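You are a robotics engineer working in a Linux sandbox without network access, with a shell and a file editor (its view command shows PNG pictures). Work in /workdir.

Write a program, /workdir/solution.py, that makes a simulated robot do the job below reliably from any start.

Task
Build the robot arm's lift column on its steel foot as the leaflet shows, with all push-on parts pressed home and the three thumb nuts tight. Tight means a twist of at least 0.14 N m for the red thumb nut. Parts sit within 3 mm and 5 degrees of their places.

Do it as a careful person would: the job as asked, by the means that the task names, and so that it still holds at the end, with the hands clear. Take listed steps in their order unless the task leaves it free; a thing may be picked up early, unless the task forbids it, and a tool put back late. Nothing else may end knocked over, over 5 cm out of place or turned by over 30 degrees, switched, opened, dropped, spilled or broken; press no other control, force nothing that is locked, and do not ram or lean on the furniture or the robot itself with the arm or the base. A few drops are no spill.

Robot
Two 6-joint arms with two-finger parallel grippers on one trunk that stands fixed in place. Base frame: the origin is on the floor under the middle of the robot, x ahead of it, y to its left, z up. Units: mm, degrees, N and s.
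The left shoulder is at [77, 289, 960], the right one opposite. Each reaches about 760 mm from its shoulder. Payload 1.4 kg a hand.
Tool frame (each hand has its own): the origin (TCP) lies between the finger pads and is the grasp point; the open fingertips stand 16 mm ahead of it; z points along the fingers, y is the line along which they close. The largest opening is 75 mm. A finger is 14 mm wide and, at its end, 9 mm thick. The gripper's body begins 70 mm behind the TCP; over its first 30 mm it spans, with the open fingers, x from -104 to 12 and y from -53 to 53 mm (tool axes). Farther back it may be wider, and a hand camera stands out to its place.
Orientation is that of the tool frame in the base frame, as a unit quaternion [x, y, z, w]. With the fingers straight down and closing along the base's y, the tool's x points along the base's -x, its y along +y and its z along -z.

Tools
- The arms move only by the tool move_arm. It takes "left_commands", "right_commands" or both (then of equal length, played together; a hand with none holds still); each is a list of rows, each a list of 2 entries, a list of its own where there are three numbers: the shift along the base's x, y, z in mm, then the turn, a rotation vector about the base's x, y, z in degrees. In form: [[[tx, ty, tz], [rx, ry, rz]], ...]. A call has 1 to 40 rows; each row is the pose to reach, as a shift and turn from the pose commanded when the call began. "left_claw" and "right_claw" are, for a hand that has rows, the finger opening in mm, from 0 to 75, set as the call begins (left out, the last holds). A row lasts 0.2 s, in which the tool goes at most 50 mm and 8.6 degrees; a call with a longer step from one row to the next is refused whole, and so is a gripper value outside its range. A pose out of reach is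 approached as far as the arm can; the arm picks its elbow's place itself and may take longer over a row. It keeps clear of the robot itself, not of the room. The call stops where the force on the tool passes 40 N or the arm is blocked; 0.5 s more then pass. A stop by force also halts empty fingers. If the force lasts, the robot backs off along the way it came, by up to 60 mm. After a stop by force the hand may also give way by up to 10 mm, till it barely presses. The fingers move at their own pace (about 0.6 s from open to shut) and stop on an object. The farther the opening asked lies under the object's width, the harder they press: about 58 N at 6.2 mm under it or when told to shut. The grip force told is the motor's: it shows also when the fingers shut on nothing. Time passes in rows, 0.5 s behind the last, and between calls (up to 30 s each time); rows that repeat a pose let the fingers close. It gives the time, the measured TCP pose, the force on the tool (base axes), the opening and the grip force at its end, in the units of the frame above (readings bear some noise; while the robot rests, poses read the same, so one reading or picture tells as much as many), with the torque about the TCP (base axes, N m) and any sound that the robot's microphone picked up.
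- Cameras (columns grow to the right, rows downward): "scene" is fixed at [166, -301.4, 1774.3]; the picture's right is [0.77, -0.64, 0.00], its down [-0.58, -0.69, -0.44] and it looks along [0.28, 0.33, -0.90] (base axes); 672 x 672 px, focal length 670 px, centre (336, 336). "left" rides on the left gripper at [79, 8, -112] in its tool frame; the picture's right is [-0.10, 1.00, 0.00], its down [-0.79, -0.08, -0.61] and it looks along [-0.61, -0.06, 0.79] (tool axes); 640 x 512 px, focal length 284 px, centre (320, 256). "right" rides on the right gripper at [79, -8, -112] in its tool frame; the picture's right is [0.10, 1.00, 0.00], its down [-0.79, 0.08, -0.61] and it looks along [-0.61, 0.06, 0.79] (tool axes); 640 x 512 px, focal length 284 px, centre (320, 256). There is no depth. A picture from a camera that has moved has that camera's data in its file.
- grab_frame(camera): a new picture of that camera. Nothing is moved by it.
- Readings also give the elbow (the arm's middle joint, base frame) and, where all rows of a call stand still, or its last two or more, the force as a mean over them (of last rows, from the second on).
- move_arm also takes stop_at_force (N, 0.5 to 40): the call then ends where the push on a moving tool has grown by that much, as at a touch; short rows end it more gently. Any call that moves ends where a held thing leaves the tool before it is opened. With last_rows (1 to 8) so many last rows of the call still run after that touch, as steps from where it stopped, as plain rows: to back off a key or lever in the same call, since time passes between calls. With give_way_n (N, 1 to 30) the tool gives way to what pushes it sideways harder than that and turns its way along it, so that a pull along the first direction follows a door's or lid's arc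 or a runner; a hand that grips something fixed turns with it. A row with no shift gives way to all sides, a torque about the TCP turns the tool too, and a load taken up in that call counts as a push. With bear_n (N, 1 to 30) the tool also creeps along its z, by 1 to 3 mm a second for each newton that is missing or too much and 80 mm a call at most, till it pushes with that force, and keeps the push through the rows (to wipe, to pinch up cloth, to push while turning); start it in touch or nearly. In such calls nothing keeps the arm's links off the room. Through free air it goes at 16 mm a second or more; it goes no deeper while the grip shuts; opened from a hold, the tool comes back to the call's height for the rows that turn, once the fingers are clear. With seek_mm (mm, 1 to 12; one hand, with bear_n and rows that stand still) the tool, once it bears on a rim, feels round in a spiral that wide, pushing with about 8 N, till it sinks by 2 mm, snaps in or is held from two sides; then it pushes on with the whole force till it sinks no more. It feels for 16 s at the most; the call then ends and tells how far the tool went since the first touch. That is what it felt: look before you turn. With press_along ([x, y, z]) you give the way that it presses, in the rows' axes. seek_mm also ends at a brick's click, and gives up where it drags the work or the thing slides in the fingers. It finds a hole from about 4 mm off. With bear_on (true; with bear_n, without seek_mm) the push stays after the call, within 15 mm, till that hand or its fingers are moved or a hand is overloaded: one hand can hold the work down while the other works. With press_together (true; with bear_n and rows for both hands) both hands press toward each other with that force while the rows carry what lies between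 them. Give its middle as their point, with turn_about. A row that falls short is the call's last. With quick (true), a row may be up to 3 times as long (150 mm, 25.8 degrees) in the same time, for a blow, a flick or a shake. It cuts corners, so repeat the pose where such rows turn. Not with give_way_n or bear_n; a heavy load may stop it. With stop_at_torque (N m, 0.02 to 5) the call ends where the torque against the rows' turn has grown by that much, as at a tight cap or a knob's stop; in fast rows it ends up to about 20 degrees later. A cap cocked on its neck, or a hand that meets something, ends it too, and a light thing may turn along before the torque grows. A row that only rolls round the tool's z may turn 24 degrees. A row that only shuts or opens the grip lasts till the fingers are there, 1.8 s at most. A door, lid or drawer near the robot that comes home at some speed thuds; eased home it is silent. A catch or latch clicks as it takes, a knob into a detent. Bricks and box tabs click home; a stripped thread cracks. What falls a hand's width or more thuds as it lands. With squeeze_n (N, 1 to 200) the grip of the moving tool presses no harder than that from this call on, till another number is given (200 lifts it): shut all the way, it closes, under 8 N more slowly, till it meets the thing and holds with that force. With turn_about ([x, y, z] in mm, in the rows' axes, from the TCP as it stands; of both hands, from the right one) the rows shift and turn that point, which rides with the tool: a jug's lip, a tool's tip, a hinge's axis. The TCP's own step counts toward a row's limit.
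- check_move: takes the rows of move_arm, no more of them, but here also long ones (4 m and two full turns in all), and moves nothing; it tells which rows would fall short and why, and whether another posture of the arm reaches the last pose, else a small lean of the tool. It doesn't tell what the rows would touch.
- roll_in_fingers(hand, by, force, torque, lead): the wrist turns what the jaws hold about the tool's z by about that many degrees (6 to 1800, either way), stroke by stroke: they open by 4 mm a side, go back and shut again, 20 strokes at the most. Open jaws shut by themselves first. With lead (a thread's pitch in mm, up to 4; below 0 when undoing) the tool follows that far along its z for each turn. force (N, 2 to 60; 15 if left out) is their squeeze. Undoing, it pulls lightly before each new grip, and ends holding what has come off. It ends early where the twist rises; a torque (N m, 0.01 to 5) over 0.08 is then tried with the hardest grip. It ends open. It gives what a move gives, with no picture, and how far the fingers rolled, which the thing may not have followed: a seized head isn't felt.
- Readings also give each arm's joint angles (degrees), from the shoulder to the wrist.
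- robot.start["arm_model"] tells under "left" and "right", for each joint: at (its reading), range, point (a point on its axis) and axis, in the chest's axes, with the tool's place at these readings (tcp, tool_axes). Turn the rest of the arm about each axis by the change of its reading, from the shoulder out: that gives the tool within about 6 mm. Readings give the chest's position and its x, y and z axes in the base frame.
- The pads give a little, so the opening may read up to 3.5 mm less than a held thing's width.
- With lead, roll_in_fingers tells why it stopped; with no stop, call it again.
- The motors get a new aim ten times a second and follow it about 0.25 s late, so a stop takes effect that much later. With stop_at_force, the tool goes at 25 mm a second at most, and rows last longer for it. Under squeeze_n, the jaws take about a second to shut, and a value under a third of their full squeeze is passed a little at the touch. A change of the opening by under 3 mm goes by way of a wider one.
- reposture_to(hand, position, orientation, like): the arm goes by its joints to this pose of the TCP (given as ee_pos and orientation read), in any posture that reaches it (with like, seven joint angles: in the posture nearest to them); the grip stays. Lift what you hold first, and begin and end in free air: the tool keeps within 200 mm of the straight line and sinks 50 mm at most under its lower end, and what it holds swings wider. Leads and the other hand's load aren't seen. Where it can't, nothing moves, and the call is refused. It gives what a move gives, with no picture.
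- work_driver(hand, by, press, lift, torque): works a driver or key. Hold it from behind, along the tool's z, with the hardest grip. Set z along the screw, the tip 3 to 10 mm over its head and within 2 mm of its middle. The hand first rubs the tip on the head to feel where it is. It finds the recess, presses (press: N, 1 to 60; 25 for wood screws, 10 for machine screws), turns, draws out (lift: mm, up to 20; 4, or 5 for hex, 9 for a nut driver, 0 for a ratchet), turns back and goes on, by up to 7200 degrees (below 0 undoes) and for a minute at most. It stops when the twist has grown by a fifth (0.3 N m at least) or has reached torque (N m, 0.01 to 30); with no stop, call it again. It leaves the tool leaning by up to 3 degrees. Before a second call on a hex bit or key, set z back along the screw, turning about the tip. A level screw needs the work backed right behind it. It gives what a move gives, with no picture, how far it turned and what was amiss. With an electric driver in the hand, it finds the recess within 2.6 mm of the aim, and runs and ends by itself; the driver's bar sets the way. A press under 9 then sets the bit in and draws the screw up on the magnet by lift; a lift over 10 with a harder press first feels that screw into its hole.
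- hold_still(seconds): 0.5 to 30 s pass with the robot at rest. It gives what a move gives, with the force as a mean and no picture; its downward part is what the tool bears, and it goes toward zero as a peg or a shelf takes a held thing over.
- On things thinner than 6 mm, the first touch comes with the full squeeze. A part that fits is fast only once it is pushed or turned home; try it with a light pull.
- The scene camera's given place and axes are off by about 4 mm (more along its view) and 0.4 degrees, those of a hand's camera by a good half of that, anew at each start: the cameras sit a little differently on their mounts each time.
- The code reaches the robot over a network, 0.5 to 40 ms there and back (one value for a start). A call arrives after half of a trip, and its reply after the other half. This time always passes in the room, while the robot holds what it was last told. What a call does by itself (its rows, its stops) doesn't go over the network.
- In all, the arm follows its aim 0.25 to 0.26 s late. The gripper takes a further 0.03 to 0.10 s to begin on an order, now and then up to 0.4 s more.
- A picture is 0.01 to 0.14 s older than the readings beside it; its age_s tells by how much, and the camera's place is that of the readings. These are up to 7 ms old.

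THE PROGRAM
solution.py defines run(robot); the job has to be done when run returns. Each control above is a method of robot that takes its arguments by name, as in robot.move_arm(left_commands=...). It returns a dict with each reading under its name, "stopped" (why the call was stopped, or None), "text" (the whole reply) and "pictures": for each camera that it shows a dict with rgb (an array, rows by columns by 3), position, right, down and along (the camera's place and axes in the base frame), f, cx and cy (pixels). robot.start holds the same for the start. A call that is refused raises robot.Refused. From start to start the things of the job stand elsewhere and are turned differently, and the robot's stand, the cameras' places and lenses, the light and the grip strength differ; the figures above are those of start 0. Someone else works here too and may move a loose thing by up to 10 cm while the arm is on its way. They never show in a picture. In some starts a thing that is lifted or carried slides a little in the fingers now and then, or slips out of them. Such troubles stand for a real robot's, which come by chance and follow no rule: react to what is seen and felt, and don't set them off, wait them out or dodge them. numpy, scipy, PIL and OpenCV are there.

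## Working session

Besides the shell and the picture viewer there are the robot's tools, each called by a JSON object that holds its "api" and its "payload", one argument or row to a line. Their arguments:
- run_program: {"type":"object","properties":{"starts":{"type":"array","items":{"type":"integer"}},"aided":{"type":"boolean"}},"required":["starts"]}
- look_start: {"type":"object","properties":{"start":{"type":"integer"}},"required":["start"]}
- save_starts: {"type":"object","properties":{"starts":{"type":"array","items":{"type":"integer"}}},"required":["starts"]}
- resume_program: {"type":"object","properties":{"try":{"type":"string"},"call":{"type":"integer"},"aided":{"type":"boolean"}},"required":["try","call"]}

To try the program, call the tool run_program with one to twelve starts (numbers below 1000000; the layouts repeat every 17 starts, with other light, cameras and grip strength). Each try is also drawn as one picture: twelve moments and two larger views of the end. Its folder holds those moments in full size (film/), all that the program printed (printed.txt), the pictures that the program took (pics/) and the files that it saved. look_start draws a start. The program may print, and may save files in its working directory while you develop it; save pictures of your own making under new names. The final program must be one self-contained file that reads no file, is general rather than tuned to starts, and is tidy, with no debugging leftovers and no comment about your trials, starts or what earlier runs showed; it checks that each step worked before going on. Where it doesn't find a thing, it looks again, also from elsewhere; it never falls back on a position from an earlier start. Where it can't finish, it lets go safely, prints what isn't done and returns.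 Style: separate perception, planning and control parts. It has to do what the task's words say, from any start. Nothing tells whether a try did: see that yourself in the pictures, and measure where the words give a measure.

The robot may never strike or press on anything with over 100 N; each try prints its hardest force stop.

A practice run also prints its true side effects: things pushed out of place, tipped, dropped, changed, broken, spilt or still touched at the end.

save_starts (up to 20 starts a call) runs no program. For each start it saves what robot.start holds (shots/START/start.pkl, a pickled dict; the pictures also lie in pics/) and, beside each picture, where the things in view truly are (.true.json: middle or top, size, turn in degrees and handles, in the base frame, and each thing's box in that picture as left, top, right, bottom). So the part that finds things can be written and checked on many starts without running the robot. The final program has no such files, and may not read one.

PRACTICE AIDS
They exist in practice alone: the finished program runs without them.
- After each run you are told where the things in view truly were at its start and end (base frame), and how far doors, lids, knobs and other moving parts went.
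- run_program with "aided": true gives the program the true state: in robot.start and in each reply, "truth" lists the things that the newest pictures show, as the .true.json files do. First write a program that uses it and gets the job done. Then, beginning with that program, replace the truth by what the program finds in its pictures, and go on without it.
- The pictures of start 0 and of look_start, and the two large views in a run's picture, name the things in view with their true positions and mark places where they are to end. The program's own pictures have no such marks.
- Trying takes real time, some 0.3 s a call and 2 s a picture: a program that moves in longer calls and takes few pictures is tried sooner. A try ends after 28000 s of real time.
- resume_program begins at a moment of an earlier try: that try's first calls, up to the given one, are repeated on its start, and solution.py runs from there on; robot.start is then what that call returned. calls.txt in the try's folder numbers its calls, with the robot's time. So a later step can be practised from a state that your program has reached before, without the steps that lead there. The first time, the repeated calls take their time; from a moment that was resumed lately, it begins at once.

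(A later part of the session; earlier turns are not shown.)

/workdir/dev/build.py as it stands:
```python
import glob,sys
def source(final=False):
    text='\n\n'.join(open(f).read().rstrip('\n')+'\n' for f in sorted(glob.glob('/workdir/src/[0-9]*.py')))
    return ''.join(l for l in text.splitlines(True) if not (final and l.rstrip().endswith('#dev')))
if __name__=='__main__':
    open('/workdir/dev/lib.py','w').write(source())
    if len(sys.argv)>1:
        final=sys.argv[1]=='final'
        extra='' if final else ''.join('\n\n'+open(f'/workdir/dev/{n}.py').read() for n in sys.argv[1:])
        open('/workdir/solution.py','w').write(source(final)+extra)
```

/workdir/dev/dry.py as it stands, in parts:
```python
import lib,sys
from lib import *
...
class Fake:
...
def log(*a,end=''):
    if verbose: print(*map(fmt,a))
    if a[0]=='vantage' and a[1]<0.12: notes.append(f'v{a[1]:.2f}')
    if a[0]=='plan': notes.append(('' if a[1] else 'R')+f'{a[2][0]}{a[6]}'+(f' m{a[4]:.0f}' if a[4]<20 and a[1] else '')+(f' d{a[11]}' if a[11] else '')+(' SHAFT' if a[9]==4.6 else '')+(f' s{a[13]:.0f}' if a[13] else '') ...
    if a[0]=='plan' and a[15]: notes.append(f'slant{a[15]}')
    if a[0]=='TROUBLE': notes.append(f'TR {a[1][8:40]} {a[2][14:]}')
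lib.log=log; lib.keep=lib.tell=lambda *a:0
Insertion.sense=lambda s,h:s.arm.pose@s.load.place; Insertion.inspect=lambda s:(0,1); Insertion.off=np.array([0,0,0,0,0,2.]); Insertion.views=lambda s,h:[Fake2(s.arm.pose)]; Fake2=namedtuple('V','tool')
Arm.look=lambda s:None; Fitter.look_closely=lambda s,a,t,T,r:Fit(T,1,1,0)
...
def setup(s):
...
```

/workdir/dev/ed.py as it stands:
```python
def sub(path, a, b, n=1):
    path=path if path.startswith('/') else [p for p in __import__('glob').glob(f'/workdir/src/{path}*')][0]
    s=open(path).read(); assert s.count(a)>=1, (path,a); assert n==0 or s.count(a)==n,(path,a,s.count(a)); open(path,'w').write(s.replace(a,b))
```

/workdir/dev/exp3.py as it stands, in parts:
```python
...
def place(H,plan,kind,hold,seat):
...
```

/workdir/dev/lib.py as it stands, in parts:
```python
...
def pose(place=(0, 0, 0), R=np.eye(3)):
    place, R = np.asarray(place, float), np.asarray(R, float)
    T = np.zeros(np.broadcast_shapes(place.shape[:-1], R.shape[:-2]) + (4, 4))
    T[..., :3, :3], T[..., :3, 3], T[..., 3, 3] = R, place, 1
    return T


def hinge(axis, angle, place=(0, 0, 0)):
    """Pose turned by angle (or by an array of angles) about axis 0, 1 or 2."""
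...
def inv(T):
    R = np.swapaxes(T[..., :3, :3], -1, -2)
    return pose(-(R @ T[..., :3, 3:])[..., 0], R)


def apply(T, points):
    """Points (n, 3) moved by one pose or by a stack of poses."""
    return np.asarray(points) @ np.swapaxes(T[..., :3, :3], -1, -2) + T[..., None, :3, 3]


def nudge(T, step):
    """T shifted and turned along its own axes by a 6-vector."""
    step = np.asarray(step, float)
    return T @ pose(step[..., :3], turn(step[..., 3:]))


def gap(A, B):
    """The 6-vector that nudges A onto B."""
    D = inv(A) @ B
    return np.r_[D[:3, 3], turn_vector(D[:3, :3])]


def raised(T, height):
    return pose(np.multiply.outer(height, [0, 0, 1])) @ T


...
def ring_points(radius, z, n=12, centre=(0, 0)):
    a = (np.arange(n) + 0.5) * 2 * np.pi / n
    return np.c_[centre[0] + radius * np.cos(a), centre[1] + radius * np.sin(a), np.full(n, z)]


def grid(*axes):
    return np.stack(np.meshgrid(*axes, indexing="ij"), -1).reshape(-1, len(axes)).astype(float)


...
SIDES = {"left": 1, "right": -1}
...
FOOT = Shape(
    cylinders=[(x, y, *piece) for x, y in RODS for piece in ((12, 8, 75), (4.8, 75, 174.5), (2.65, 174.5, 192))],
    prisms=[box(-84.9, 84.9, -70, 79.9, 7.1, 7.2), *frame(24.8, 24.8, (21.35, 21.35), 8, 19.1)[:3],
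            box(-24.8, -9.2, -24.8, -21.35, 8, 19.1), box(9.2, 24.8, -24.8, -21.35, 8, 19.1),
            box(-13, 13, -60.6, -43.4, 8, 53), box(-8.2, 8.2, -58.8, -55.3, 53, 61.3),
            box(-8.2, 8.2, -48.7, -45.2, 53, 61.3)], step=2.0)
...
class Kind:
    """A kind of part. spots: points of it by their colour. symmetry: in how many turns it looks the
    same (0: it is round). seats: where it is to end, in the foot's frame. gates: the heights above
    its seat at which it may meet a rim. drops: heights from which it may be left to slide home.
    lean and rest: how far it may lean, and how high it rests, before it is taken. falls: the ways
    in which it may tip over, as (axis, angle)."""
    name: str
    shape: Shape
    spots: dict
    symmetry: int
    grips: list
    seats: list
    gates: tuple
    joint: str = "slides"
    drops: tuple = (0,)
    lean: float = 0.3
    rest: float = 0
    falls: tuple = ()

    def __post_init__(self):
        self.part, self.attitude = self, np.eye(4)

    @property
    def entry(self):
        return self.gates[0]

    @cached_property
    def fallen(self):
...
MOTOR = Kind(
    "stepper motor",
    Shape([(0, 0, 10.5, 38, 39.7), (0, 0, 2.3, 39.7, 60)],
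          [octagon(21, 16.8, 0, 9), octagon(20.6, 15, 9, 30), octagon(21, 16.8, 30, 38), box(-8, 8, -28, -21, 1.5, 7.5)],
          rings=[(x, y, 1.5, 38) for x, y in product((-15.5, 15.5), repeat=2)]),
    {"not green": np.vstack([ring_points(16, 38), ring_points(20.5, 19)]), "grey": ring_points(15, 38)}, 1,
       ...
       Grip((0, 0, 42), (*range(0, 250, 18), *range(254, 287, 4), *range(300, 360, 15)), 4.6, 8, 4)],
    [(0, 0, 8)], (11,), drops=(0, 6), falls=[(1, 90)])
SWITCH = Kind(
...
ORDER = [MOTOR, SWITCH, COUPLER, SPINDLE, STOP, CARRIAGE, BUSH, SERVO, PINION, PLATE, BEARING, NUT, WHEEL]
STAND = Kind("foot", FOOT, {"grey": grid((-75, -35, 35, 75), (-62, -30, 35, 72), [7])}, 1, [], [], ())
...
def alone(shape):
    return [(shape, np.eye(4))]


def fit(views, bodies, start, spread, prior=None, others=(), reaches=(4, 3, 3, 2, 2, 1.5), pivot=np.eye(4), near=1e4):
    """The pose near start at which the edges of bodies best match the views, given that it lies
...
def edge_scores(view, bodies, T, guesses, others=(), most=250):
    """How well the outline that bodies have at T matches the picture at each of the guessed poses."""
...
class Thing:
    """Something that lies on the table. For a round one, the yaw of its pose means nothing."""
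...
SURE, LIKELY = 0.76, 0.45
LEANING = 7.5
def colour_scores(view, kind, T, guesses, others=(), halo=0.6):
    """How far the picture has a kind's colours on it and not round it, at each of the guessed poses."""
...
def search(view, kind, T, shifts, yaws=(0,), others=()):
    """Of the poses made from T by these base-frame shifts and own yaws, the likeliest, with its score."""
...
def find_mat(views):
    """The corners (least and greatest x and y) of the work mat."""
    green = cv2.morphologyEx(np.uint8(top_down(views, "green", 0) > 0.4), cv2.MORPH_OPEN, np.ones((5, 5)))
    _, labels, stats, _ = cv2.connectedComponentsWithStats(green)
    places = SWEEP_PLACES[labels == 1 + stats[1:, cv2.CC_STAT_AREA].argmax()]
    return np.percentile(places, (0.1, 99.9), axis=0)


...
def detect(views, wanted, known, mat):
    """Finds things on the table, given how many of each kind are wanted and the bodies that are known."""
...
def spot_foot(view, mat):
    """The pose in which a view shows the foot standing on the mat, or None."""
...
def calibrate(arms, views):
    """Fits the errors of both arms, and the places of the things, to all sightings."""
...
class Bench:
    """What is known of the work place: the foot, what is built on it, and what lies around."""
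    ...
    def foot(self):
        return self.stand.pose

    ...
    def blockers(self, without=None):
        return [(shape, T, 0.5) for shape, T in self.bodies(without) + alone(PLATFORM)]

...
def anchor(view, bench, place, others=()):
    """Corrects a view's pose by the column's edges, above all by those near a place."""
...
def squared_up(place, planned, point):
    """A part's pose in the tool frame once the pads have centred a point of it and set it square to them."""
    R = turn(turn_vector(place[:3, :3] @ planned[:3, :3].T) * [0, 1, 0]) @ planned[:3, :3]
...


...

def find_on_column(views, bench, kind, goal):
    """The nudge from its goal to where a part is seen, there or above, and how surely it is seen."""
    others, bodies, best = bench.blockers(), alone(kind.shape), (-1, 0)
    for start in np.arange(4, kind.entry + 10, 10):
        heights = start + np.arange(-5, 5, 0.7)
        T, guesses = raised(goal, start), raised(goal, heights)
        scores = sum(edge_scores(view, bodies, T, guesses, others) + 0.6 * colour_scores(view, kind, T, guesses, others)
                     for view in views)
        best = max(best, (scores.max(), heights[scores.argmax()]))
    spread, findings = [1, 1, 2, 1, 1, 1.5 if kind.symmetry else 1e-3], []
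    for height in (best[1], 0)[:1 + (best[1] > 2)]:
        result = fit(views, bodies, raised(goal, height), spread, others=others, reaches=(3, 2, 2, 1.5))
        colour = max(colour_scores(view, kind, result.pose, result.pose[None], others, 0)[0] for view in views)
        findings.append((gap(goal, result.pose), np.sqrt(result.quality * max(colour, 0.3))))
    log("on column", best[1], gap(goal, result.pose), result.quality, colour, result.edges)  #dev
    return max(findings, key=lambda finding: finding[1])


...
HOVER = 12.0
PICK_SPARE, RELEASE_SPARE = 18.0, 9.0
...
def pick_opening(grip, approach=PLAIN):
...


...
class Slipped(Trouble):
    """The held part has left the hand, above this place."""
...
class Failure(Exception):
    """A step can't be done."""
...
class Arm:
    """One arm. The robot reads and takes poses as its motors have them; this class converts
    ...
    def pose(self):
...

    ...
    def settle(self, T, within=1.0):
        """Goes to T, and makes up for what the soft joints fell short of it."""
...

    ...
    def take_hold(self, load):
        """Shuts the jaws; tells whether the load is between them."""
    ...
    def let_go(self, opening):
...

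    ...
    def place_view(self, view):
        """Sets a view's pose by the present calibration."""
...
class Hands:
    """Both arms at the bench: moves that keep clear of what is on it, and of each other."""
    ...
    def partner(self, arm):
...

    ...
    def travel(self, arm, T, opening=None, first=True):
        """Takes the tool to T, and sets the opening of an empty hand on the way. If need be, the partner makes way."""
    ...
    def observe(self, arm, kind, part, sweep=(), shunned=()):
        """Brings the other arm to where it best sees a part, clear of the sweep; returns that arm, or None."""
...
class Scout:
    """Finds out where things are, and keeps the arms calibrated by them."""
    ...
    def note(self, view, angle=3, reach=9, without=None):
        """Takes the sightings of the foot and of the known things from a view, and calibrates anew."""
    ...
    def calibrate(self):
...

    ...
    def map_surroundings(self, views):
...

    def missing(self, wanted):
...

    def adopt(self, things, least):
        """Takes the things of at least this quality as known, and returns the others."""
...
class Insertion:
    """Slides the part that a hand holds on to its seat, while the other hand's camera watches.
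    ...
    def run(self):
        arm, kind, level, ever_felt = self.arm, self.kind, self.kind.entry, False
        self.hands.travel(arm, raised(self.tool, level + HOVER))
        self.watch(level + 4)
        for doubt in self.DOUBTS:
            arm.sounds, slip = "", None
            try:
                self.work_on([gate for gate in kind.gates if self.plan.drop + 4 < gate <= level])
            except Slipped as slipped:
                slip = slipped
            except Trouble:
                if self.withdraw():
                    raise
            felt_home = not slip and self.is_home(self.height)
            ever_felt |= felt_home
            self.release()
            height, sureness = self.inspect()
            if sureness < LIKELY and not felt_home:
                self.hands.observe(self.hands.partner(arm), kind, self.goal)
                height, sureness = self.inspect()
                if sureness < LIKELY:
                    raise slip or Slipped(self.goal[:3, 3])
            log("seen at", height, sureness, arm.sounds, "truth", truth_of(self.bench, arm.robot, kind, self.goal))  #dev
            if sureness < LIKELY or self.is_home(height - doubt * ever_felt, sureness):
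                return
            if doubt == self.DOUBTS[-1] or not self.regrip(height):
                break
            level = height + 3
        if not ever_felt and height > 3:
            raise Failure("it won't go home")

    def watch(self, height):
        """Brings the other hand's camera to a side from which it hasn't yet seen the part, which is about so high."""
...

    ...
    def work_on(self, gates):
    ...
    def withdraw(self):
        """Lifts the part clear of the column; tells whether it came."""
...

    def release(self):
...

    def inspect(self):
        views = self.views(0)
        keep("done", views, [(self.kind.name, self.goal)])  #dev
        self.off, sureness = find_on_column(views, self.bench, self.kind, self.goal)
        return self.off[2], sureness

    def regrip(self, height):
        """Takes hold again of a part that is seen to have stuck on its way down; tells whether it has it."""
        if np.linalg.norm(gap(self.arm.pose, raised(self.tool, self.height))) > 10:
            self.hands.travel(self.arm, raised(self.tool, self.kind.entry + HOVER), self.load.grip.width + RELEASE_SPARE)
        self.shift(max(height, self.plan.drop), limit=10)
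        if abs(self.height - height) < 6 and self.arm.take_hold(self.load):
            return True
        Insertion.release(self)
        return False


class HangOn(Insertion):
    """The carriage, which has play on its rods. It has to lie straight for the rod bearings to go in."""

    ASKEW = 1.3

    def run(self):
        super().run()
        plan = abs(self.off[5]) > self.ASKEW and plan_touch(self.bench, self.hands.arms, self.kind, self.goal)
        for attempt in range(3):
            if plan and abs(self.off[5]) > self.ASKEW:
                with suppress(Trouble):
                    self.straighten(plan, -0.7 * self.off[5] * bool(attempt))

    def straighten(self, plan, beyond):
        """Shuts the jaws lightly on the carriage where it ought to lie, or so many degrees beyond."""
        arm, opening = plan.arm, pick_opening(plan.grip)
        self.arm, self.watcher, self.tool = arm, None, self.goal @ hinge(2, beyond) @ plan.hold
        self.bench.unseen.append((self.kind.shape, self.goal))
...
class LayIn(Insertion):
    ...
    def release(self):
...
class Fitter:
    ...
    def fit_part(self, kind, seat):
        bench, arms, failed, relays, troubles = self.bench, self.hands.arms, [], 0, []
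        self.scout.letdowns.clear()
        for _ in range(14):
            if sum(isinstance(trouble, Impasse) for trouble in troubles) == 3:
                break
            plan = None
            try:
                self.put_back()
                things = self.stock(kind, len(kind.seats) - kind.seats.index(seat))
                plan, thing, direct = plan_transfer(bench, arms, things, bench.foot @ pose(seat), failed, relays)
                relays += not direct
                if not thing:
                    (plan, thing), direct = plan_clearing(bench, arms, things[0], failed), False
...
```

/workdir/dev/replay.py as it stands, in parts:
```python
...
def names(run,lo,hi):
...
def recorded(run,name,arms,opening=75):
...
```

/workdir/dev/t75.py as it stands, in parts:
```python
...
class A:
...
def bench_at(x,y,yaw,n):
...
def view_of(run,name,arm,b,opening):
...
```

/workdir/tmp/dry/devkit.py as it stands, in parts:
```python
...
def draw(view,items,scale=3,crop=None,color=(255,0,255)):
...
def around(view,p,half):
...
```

View /workdir/tmp/a.png

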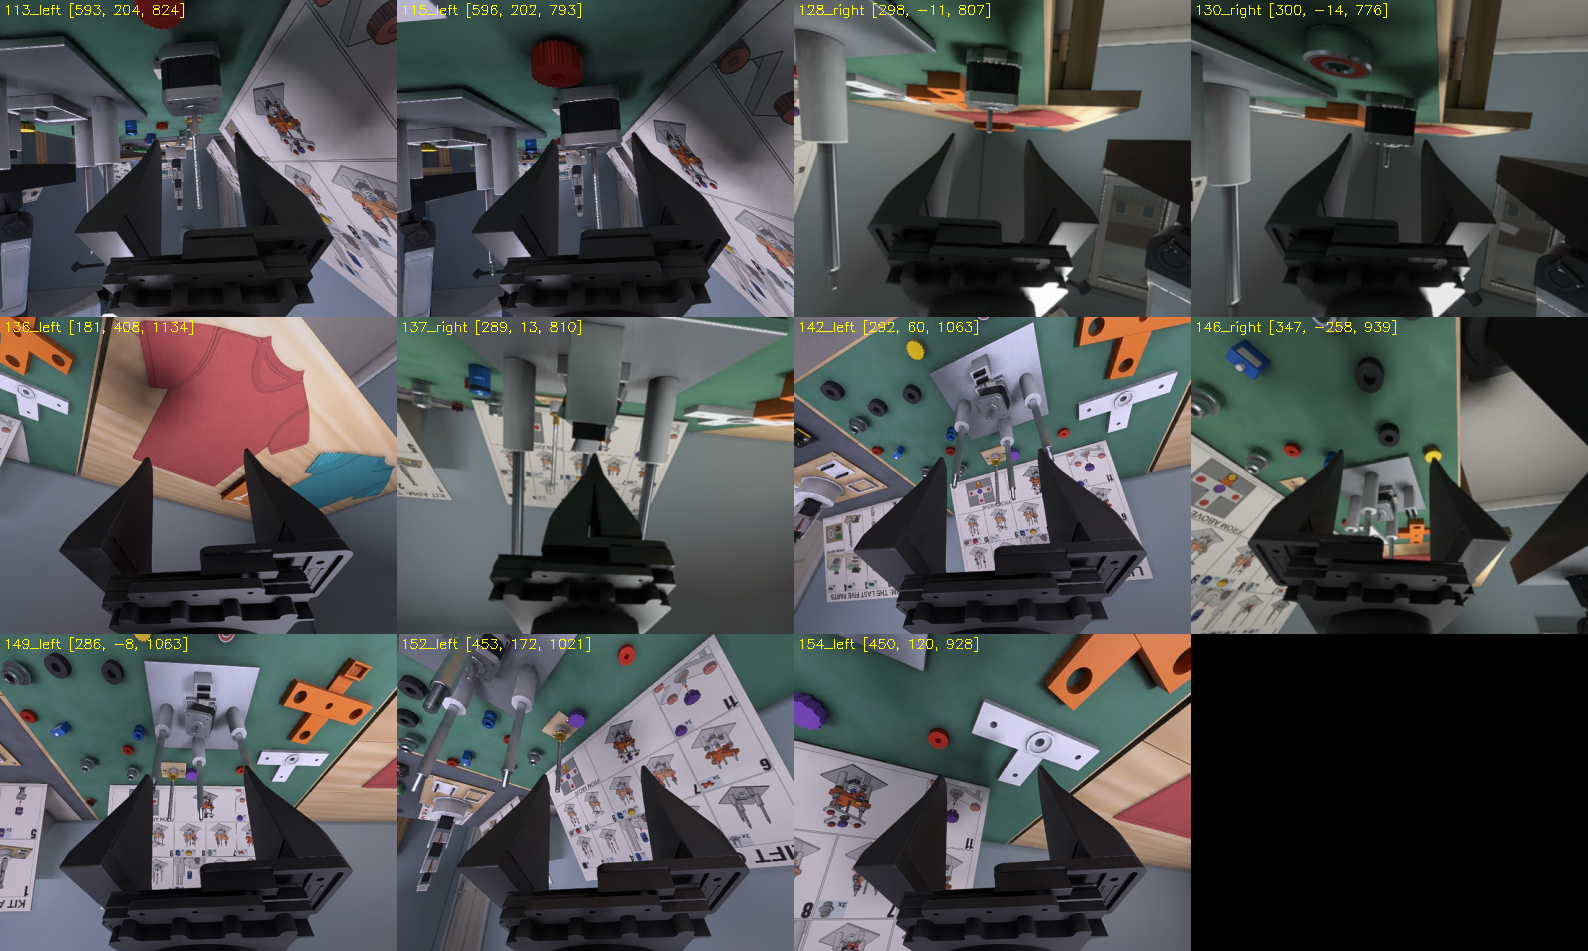

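{"api": "save_starts", "payload": {
  "starts": [133,134]
}}

```text
shots/133: start.pkl, pics/000_scene.true.json, pics/000_right.true.json, pics/000_left.true.json
shots/134: start.pkl, pics/000_scene.true.json, pics/000_right.true.json, pics/000_left.true.json
```

```bash
cd /workdir/dev; cp lib.py lib_old.py; sed 's/^import lib,sys/import lib_old as lib,sys; sys.modules["lib"]=lib/' dry.py > /dev/null; cat > t82.py <<'EOF'
from replay import *
import resource
run='040_start133'
d=pickle.load(open(f'../shots/133/start.pkl','rb')); R=Fake(d); arms=[Arm(R,h) for h in SIDES]
H=Hands(arms,Bench()); S=Scout(H); b=H.bench; ns=names(run,1,999); vs=[recorded(run,n,arms) for n in ns]; ov=vs[:10]
mat=find_mat(ov); T=next(T for T in (spot_foot(v,mat) for v in ov) if T is not None); b.stand,b.built=Thing(STAND,T),alone(FOOT)
for v in ov: S.note(v,8)
S.calibrate(); S.map_surroundings(ov); wanted={k:len(k.seats) for k in ORDER}
for v in vs[10:18]: arms['right' in v.name].place_view(v); S.note(v,4,14)
S.calibrate(); S.map_surroundings(ov)
show=lambda ts:[(t.kind.name[:8],t.pose[:2,3].round().tolist(),round(float(t.quality),2)) for t in ts]
print('doubtful',show(S.adopt(detect(vs[:18],wanted,b.bodies(),b.mat),0.72)),[k.name for k in S.missing(wanted)],flush=True)
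for v in vs[18:]: arms['right' in v.name].place_view(v); S.note(v,3,12)
S.calibrate()
if S.missing(wanted): print('then',show(detect(vs,S.missing(wanted),b.bodies(),b.mat)),show(detect.finds[:6]))
print(show(b.loose)); print('rss MB',resource.getrusage(0).ru_maxrss/1024)
EOF
(python t82.py > ../tmp/t82.txt 2>&1 &) ; sleep 3; cat > e92.py <<'EOF'
from ed import sub
sub('30','''    lean and rest: how far it may lean, and how high it rests, before it is taken. falls: the ways
    in which it may tip over, as (axis, angle)."""''','''    lean and rest: how far it may lean, and how high it rests, before it is taken. falls: the ways
    in which it may tip over, as (axis, angle). cocks: its lean with one edge on its seat's rim."""''')
sub('30','''    falls: tuple = ()
''','''    falls: tuple = ()
    cocks: float = 0
''')
sub('30','''(11,), drops=(0, 6), falls=[(1, 90)])''','''(11,), drops=(0, 6), falls=[(1, 90)], cocks=15)''')
s=open('/workdir/src/49_sight.py').read(); a=s.index('def find_on_column')
s=s[:a]+'''def cocked_poses(views, kind, goal, others):
    """For each side of a seat, the likeliest pose of a part that rests on the rim there."""
    shifts = pose(grid(np.arange(-6, 6.1), np.arange(-6, 6.1), (-1, 0, 1)))
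    for lean in ring_points(kind.cocks, 0, 4):
        T = nudge(goal, np.r_[0, 0, kind.entry / 2, lean])
        yield (shifts @ T)[sum(edge_scores(view, alone(kind.shape), T, shifts @ T, others) for view in views).argmax()]


def find_on_column(views, bench, kind, goal, dropped=False):
    """The nudge from its goal to where a part is seen, there or above, and how surely it is seen."""
    others, bodies, best = bench.blockers(), alone(kind.shape), (-1, 0)
    for start in np.arange(4, kind.entry + 10, 10):
        heights = start + np.arange(-5, 5, 0.7)
        T, guesses = raised(goal, start), raised(goal, heights)
        scores = sum(edge_scores(view, bodies, T, guesses, others) + 0.6 * colour_scores(view, kind, T, guesses, others)
                     for view in views)
        best = max(best, (scores.max(), heights[scores.argmax()]))
    spread, findings = [1, 1, 2, 1, 1, 1.5 if kind.symmetry else 1e-3], []
    starts = [raised(goal, height) for height in (best[1], 0)[:1 + (best[1] > 2)]]
    for T in starts + (list(cocked_poses(views, kind, goal, others)) if dropped and kind.cocks else []):
        result = fit(views, bodies, T, spread, others=others, reaches=(3, 2, 2, 1.5))
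        colour = max(colour_scores(view, kind, result.pose, result.pose[None], others, 0)[0] for view in views)
        findings.append((gap(goal, result.pose), np.sqrt(result.quality * max(colour, 0.3))))
        log("on column", best[1], gap(goal, result.pose), result.quality, colour, result.edges)  #dev
    return max(findings, key=lambda finding: finding[1])
'''
open('/workdir/src/49_sight.py','w').write(s)
sub('85','''        self.hands.travel(arm, raised(self.tool, level + HOVER))
        self.watch(level + 4)
        for doubt in self.DOUBTS:
            arm.sounds, slip = "", None
            try:
                self.work_on([gate for gate in kind.gates if self.plan.drop + 4 < gate <= level])
''','''        slip = self.approach()
        self.watch(level + 4)
        for doubt in self.DOUBTS:
            arm.sounds = ""
            try:
                if not slip:
                    self.work_on([gate for gate in kind.gates if self.plan.drop + 4 < gate <= level])
''')
sub('85','''            height, sureness = self.inspect()
            if sureness < LIKELY and not felt_home:
                self.hands.observe(self.hands.partner(arm), kind, self.goal)
                height, sureness = self.inspect()
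''','''            height, sureness = self.inspect(bool(slip))
            if sureness < LIKELY and not felt_home:
                self.hands.observe(self.hands.partner(arm), kind, self.goal)
                height, sureness = self.inspect(bool(slip))
''')
sub('85','''            if doubt == self.DOUBTS[-1] or not self.regrip(height):
                break
            level = height + 3
        if not ever_felt and height > 3:
            raise Failure("it won't go home")
''','''            cocked = kind.cocks and np.linalg.norm(self.off[3:5]) > LEANING
            if doubt == self.DOUBTS[-1] or not (self.lift_off_rim() if cocked else self.regrip(height)):
                break
            level, slip = kind.entry if cocked else height + 3, None
        if not ever_felt and height > 3:
            raise Failure("it won't go home")

    def approach(self):
        """Carries the part to above its seat. If it drops just there, it may lie on the seat; then the slip is returned."""
        hover = raised(self.tool, self.kind.entry + HOVER)
        try:
            return self.hands.travel(self.arm, hover)
        except Slipped as slip:
            if np.linalg.norm(slip.place[:2] - self.goal[:2, 3]) > 15:
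                raise
            with suppress(Trouble):
                self.hands.travel(self.arm, hover, self.load.grip.width + RELEASE_SPARE)
                return slip
            raise
''')
sub('85','''    def inspect(self):
        views = self.views(0)
''','''    def inspect(self, dropped=False):
        views = self.views(0)
''')
sub('85','find_on_column(views, self.bench, self.kind, self.goal)','find_on_column(views, self.bench, self.kind, self.goal, dropped)')
sub('85','''        Insertion.release(self)
        return False

''','''        Insertion.release(self)
        return False

    def lift_off_rim(self):
        """Takes hold of a part that is seen to lie cocked on its seat's rim, and lifts it; tells whether it has it."""
        arm, load, seen = self.arm, self.load, nudge(self.goal, self.off)
        shift = (apply(seen, [load.grip.point]) - apply(self.goal, [load.grip.point]))[0]
        self.tool = pose(shift * [1, 1, 0]) @ self.goal @ self.plan.hold
        hover = raised(self.tool, self.kind.entry + HOVER)
        if np.linalg.norm(gap(arm.pose, hover)) > 25:
            self.hands.travel(arm, raised(self.goal @ self.plan.hold, self.kind.entry + HOVER), load.grip.width + RELEASE_SPARE)
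        arm.let_go(pick_opening(load.grip))
        arm.settle(hover)
        self.shift(max(shift[2], self.plan.drop), limit=10)
        load.gripped = load.place = squared_up(inv(arm.pose) @ seen, inv(self.plan.hold), load.grip.point)
        if not arm.take_hold(load):
            arm.let_go(pick_opening(load.grip))
        self.withdraw()
        return arm.load is not None

''')
sub('88','''            if sum(isinstance(trouble, Impasse) for trouble in troubles) == 3:
''','''            if sum(isinstance(trouble, Impasse) for trouble in troubles) == 3 or len(self.scout.letdowns) == 6:
''')
EOF
python e92.py; python build.py; grep -n "def ring_points" -A4 ../src/10*; grep -n "def nudge" -A8 ../src/10*; grep -n "def gap" -A6 ../src/10*; cat > t83.py <<'EOF'
from t75 import *
lib.log=lambda *a,**k:print(*map(fmt,a))
run='040_start134'; L,R=A(run,'left'),A(run,'right'); b=bench_at(448,10,-90,0); goal=b.foot@pose(MOTOR.seats[0]); ims=[]
V={n:view_of(run,n,R if 'right' in n else L,b,0 if n=='137_right' else 75) for n in ('137_right','142_left','149_left','199_left','195_right','203_left')}
for v in V.values(): anchor(v,b,goal[:3,3],[(MOTOR.shape,goal,1.5)])
for w in (['137_right','142_left'],['137_right','199_left'],['137_right'],['195_right','203_left']):
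    vs=[V[n] for n in w]; off,q=find_on_column(vs,b,MOTOR,goal,True); print(w,[round(v.q,2) for v in vs],'->',off.round(1),round(q,2))
    if len(w)==2: ims.append(np.vstack([draw(v,[(MOTOR.shape,nudge(goal,off))]+b.bodies(),3,around(v,goal[:3,3]+[0,0,25],70)) for v in vs]))
cv2.imwrite('../tmp/a.png',np.hstack(ims)[...,::-1])
EOF
python t83.py; cat ../tmp/t82.txt
```

```text
95:def ring_points(radius, z, n=12, centre=(0, 0)):
96-    a = (np.arange(n) + 0.5) * 2 * np.pi / n
97-    return np.c_[centre[0] + radius * np.cos(a), centre[1] + radius * np.sin(a), np.full(n, z)]
98-
99-
46:def nudge(T, step):
47-    """T shifted and turned along its own axes by a 6-vector."""
48-    step = np.asarray(step, float)
49-    return T @ pose(step[..., :3], turn(step[..., 3:]))
50-
51-
52-def gap(A, B):
53-    """The 6-vector that nudges A onto B."""
54-    D = inv(A) @ B
52:def gap(A, B):
53-    """The 6-vector that nudges A onto B."""
54-    D = inv(A) @ B
55-    return np.r_[D[:3, 3], turn_vector(D[:3, :3])]
56-
57-
58-def raised(T, height):
on column 0.40 [-0.3 -0.2 0.9 0.1 0.9 -0.2] 0.22 1.00 507
on column 0.40 [-3.5 5.4 6.8 9.3 10.1 0.2] 0.41 1.00 668
on column 0.40 [-4.3 -1.7 5.3 -11.0 12.1 -1.5] 0.41 1.00 648
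on column 0.40 [0.1 -0.9 3.7 -10.3 -11.0 -3.4] 0.29 0.80 584
on column 0.40 [-0.5 -1.7 4.4 10.1 -11.2 -1.7] 0.36 1.00 542
['137_right', '142_left'] [np.float64(0.61), np.float64(0.75)] -> [ -4.3  -1.7   5.3 -11.   12.1  -1.5] 0.64
on column 0.40 [-0.5 -1.5 0.5 -1.1 0.3 0.8] 0.21 1.00 482
on column 0.40 [-4.7 5.1 6.7 9.4 12.0 -0.2] 0.29 1.00 681
on column 0.40 [2.2 -6.4 6.1 -10.6 9.7 -1.1] 0.22 1.00 655
on column 0.40 [0.5 -1.4 3.7 -10.6 -11.1 1.3] 0.18 0.85 515
on column 0.40 [4.9 -5.6 5.1 9.9 -11.7 -0.2] 0.24 0.74 529
['137_right', '199_left'] [np.float64(0.61), np.float64(0.56)] -> [-4.7  5.1  6.7  9.4 12.  -0.2] 0.53
on column 0.40 [0.1 0.4 0.4 -0.3 -0.1 0.3] 0.31 0.00 54
on column 0.40 [-1.2 5.5 4.1 10.4 11.2 -0.7] 0.31 0.00 108
on column 0.40 [0.5 1.1 6.0 -10.7 10.7 -0.3] 0.38 0.00 89
on column 0.40 [0.2 -1.6 3.2 -11.7 -10.7 1.0] 0.29 0.00 72
on column 0.40 [-1.0 -2.7 4.7 11.2 -10.7 0.5] 0.20 1.00 123
['137_right'] [np.float64(0.61)] -> [ -1.   -2.7   4.7  11.2 -10.7   0.5] 0.44
on column 9.7 [-1.6 0.3 9.5 0.0 3.5 1.7] 0.26 1.00 707
on column 9.7 [0.2 0.4 -1.5 -0.8 0.8 0.6] 0.19 1.00 556
on column 9.7 [-2.7 5.5 7.1 9.2 11.0 -1.0] 0.25 1.00 807
on column 9.7 [-3.6 -2.8 6.6 -8.0 13.8 1.0] 0.41 1.00 747
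on column 9.7 [4.5 -3.3 4.5 -8.8 -8.8 0.7] 0.23 1.00 724
on column 9.7 [1.0 6.0 6.9 11.0 -11.3 -2.5] 0.22 1.00 864
['195_right', '203_left'] [np.float64(0.6), np.float64(0.64)] -> [-3.6 -2.8  6.6 -8.  13.8  1. ] 0.64
```

View /workdir/tmp/a.png

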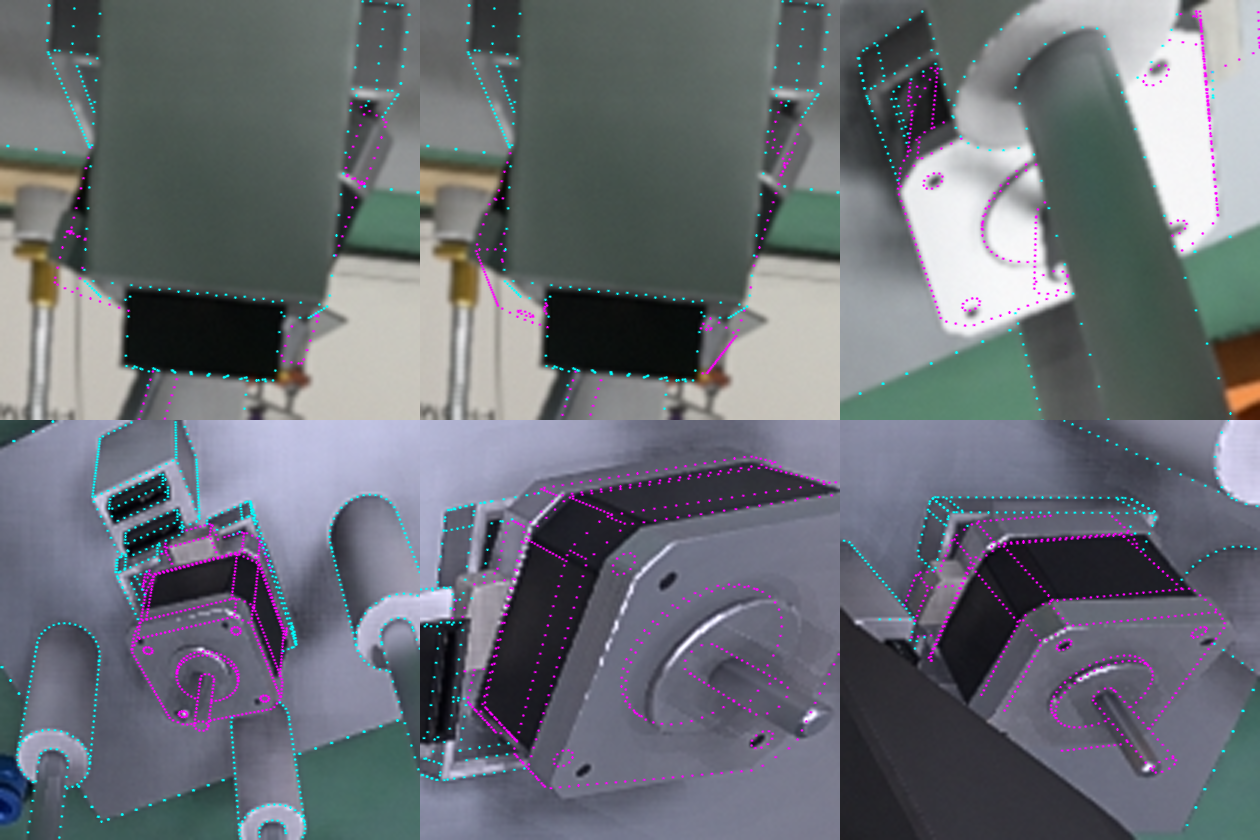

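```bash
cd /workdir/dev; cat > e93.py <<'EOF'
from ed import sub
sub('49','''    for lean in ring_points(kind.cocks, 0, 4):
        T = nudge(goal, np.r_[0, 0, kind.entry / 2, lean])
''','''    for axis, lean in product((0, 1), (kind.cocks, -kind.cocks)):
        T = raised(goal, kind.entry / 2) @ hinge(axis, lean)
''')
sub('49','''    spread, findings = [1, 1, 2, 1, 1, 1.5 if kind.symmetry else 1e-3], []
''','''    askew, findings = bool(dropped and kind.cocks), []
    spread = np.array([1, 1, 2, 1, 1, 1.5 if kind.symmetry else 1e-3]) * (1 + askew)
''')
sub('49','''    for T in starts + (list(cocked_poses(views, kind, goal, others)) if dropped and kind.cocks else []):
        result = fit(views, bodies, T, spread, others=others, reaches=(3, 2, 2, 1.5))
''','''    for T in starts + (list(cocked_poses(views, kind, goal, others)) if askew else []):
        result = fit(views, bodies, T, spread, others=others, reaches=(5, 4) * askew + (3, 2, 2, 1.5))
''')
EOF
python e93.py; python build.py; python t83.py; cat ../tmp/t82.txt
```

```text
on column 0.40 [-1.4 3.0 3.3 6.8 -1.7 1.4] 0.30 0.96 584
on column 0.40 [-1.5 6.0 6.1 18.1 -2.2 -2.1] 0.40 1.00 598
on column 0.40 [3.6 -3.7 5.2 -13.1 0.8 -2.1] 0.33 1.00 663
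on column 0.40 [-6.7 0.6 6.9 -3.0 18.4 -0.5] 0.74 1.00 703
on column 0.40 [5.6 -6.1 2.6 -2.2 -13.9 0.1] 0.35 0.77 591
['137_right', '142_left'] [np.float64(0.61), np.float64(0.75)] -> [-6.7  0.6  6.9 -3.  18.4 -0.5] 0.86
on column 0.40 [-0.1 -1.9 0.1 -2.2 -0.5 0.1] 0.19 1.00 465
on column 0.40 [4.6 -1.0 3.8 14.1 -1.7 -1.0] 0.21 1.00 457
on column 0.40 [3.9 -3.1 4.7 -13.5 -0.2 -0.4] 0.26 1.00 621
on column 0.40 [-7.0 1.0 7.0 -2.8 18.6 -0.0] 0.73 1.00 675
on column 0.40 [5.2 -4.3 2.6 -1.5 -12.5 0.6] 0.27 0.97 524
['137_right', '199_left'] [np.float64(0.61), np.float64(0.56)] -> [-7.   1.   7.  -2.8 18.6 -0. ] 0.85
on column 0.40 [0.7 -1.9 2.8 -0.0 -0.3 -3.7] 0.36 0.00 123
on column 0.40 [-1.2 6.0 5.1 15.5 3.4 -2.0] 0.36 0.00 114
on column 0.40 [-0.5 8.9 7.4 -14.4 1.9 7.3] 0.55 0.00 85
on column 0.40 [-4.7 8.1 4.5 -2.8 15.7 1.8] 0.74 0.00 78
on column 0.40 [-2.0 7.1 6.8 1.0 -13.8 1.7] 0.22 1.00 149
['137_right'] [np.float64(0.61)] -> [-4.7  8.1  4.5 -2.8 15.7  1.8] 0.47
on column 9.7 [-1.3 0.1 7.8 -3.1 4.3 0.1] 0.32 1.00 718
on column 9.7 [-1.0 -0.8 -2.3 -2.9 2.9 1.7] 0.24 1.00 555
on column 9.7 [0.6 6.7 6.5 15.1 -1.4 -1.6] 0.27 1.00 829
on column 9.7 [-0.9 -2.8 6.7 -8.1 4.9 1.2] 0.34 1.00 745
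on column 9.7 [-6.5 0.3 7.4 -2.9 18.3 0.5] 0.70 1.00 729
on column 9.7 [-4.7 2.2 5.8 0.1 -18.5 0.5] 0.22 1.00 823
['195_right', '203_left'] [np.float64(0.6), np.float64(0.64)] -> [-6.5  0.3  7.4 -2.9 18.3  0.5] 0.84
doubtful [('rod bear', [578.0, -12.0], 0.53)] ['rod bearing']
```

View /workdir/tmp/a.png

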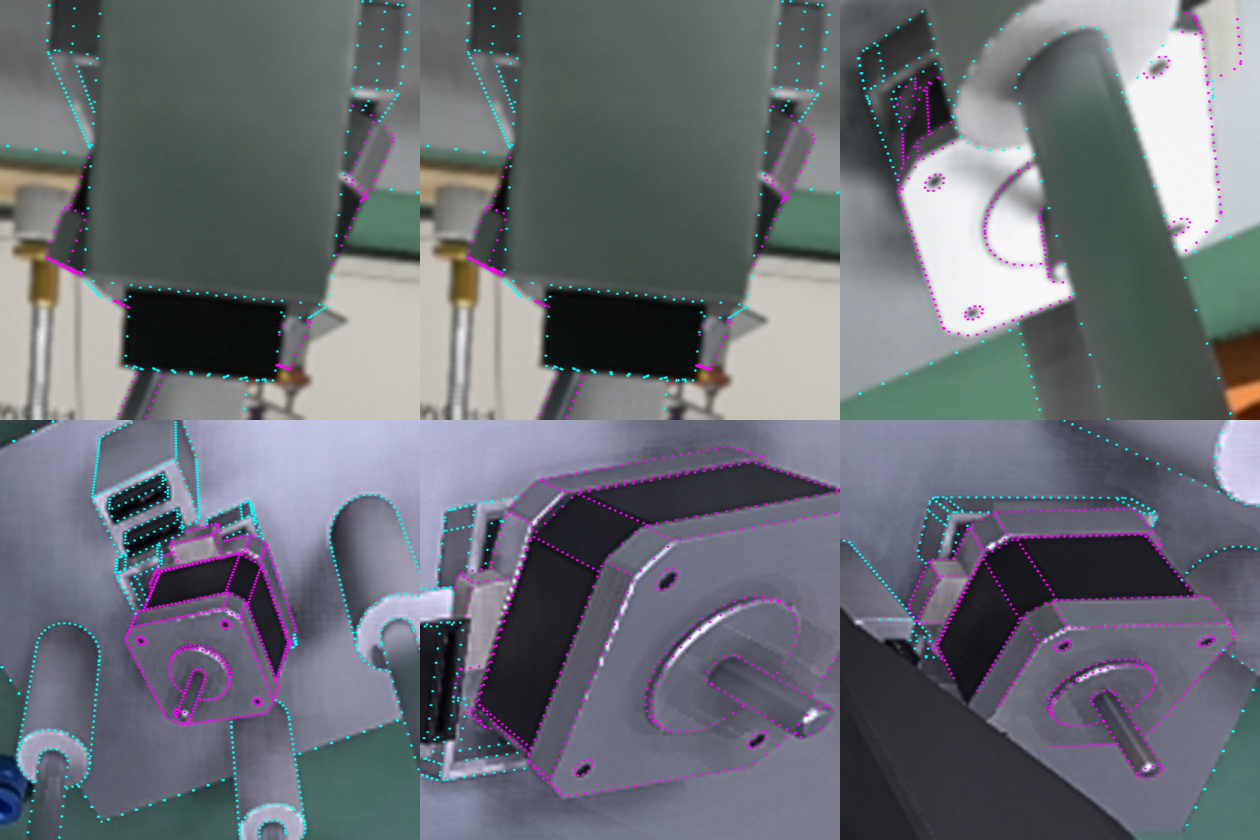

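```bash
cd /workdir/dev; python - <<'EOF'
import glob,re,collections,numpy as np
D=collections.defaultdict(list)
for f in glob.glob('../runs/03[0-6]*/printed.txt'):
    kind=None
    for l in open(f):
        m=re.search(r'^plan True .* t [\d.]+ (.*)$',l.strip())
        if m: kind=m.group(1)
        m=re.search(r'seen at (-?[\d.]+) ([\d.]+)',l)
        if m and float(m.group(1))<2.2: D[kind].append(float(m.group(2)))
for k,v in D.items(): print(k,len(v),np.percentile(v,[0,5,20,50]).round(2))
EOF
cat ../tmp/t82.txt
```

```text
doubtful [('rod bear', [578.0, -12.0], 0.53)] ['rod bearing']
then [('rod bear', [515.0, -302.0], 0.8)] [('rod bear', [515.0, -302.0], 0.8)]
[('stepper ', [597.0, 104.0], 0.77), ('limit sw', [559.0, -121.0], 0.84), ('shaft co', [352.0, -103.0], 0.91), ('spindle', [599.0, -44.0], 0.88), ('bump sto', [352.0, 162.0], 0.94), ('bump sto', [414.0, -214.0], 0.93), ('bump sto', [347.0, -283.0], 0.93), ('carriage', [415.0, 262.0], 0.93), ('rod bear', [441.0, -149.0], 0.82), ('rod bear', [551.0, -202.0], 0.79), ('servo', [613.0, -156.0], 0.94), ('pinion', [456.0, -317.0], 0.93), ('top plat', [544.0, 226.0], 0.88), ('ball bea', [650.0, -233.0], 0.8), ('thumb nu', [495.0, -219.0], 0.96), ('thumb nu', [334.0, -61.0], 0.92), ('thumb nu', [569.0, 43.0], 0.96), ('hand whe', [585.0, -282.0], 0.95)]
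rss MB 716.5546875
```

```bash
cd /workdir/dev; grep -h -m2 "seen at" ../runs/036_start111/*.txt | cut -c1-200;  grep -h -m2 "plan " ../runs/036_start111/*.txt | cut -c1-200; ls ../runs/036_start111; python - <<'EOF'
import glob,re,collections,numpy as np
D=collections.defaultdict(list)
for f in glob.glob('../runs/03[0-6]*/*.txt'):
    kind=None
    for l in open(f):
        m=re.search(r'plan .* t [\d.]+ (.*)$',l.strip())
        if m: kind=m.group(1)
        m=re.search(r'seen at (-?[\d.]+) ([\d.]+)',l)
        if m and float(m.group(1))<2.2: D[kind].append(float(m.group(2)))
for k,v in D.items(): print(k,len(v),np.percentile(v,[0,5,20,50]).round(2))
EOF
```

```text
  plan False left merit 20.8 tilt 16 grip (0,-7,24) 42 drop 0 stroke 0 slant () t 104.9 stepper motor
  plan True right merit 26.5 tilt -21 grip (0,-14,24) 42 drop 0 stroke 0 slant () t 143.0 stepper motor
k001_pick.pkl
k002_pick.pkl
k003_pick.pkl
k004_pick.pkl
log.txt
pics
printed.txt
solution.py
state0.pkl
None 150 [0.1  0.64 0.78 0.86]
stepper motor 9 [0.78 0.79 0.81 0.83]
limit switch 9 [0.64 0.69 0.77 0.8 ]
shaft coupler 8 [0.67 0.68 0.73 0.8 ]
spindle 8 [0.83 0.84 0.85 0.86]
bump stop 24 [0.76 0.82 0.85 0.94]
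carriage 8 [0.86 0.86 0.87 0.9 ]
rod bearing 24 [0.63 0.66 0.72 0.82]
servo 8 [0.53 0.57 0.66 0.71]
pinion 7 [0.41 0.42 0.43 0.47]
top plate 7 [0.67 0.67 0.68 0.68]
ball bearing 6 [0.73 0.74 0.75 0.84]
thumb nut 18 [0.81 0.83 0.86 0.89]
hand wheel 6 [0.59 0.62 0.73 0.82]
```

```bash
cd /workdir/dev; cat > e94.py <<'EOF'
from ed import sub
sub('30','cocks=15','cocks=17')
sub('85','''            height, sureness = self.inspect(bool(slip))
            if sureness < LIKELY and not felt_home:
''','''            height, sureness = self.inspect(bool(slip))
            least = SURE_OF_STEEL if slip and "grey" in kind.spots else LIKELY
            if sureness < least and not felt_home:
''')
sub('85','''                if sureness < LIKELY:
                    raise slip''','''                if sureness < least:
                    raise slip''')
sub('85','''SEATED = 2.2
''','''SEATED = 2.2
# A steel part that may have dropped has to be seen this surely, for the column has the same colour.
SURE_OF_STEEL = 0.6
''')
EOF
python e94.py; python build.py final; python chk.py; sed -i 's/Insertion.inspect=lambda s:(0,1)/Insertion.inspect=lambda s,d=0:(0,1)/' dry.py; cat > t84.py <<'EOF'
import sys; sys.argv=['x']
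from dry import *
import dry
R,H,F=setup('030_start77/state0.pkl'); b=H.bench
travel0=Hands.travel; state={'n':0}
def travel(s,arm,T,*a,**k):
    travel0(s,arm,T,*a,**k)
    if arm.load and not state['n'] and sys._getframe(1).f_code.co_name=='approach':
        state['n']=1; place=(arm.pose@arm.load.place)[:3,3]; arm.load=None; print('slip at',place.round()); raise Slipped(place)
Hands.travel=travel
def inspect(s,dropped=False):
    s.off=np.array([-6.7,.6,6.9,-3,18.4,-.5]) if dropped else np.zeros(6); print('inspect',dropped); return s.off[2],0.85
Insertion.inspect=inspect
lift0=Insertion.lift_off_rim
def lift(s): r=lift0(s); print('lifted',r,round(s.height,1),gap(inv(s.plan.hold),s.load.place).round(1)); return r
Insertion.lift_off_rim=lift
F.fit_part(MOTOR,MOTOR.seats[0]); print(notes,len(b.built))
EOF
time python t84.py
```

```text
unused local is_home {'sureness'}
slip at [334. 179. 773.]
inspect True
lifted True 22.9 [-0.  -1.2 -0.6 -3.   0.   0. ]
inspect False
['Rl0', 'r-21'] 2
real	0m36.765s
user	0m36.054s
sys	0m0.284s
```

```bash
cd /workdir; cp solution.py tmp/final_041.py; cp -r src tmp/src_041; pgrep -af python | head
```

```text
(no output)
```

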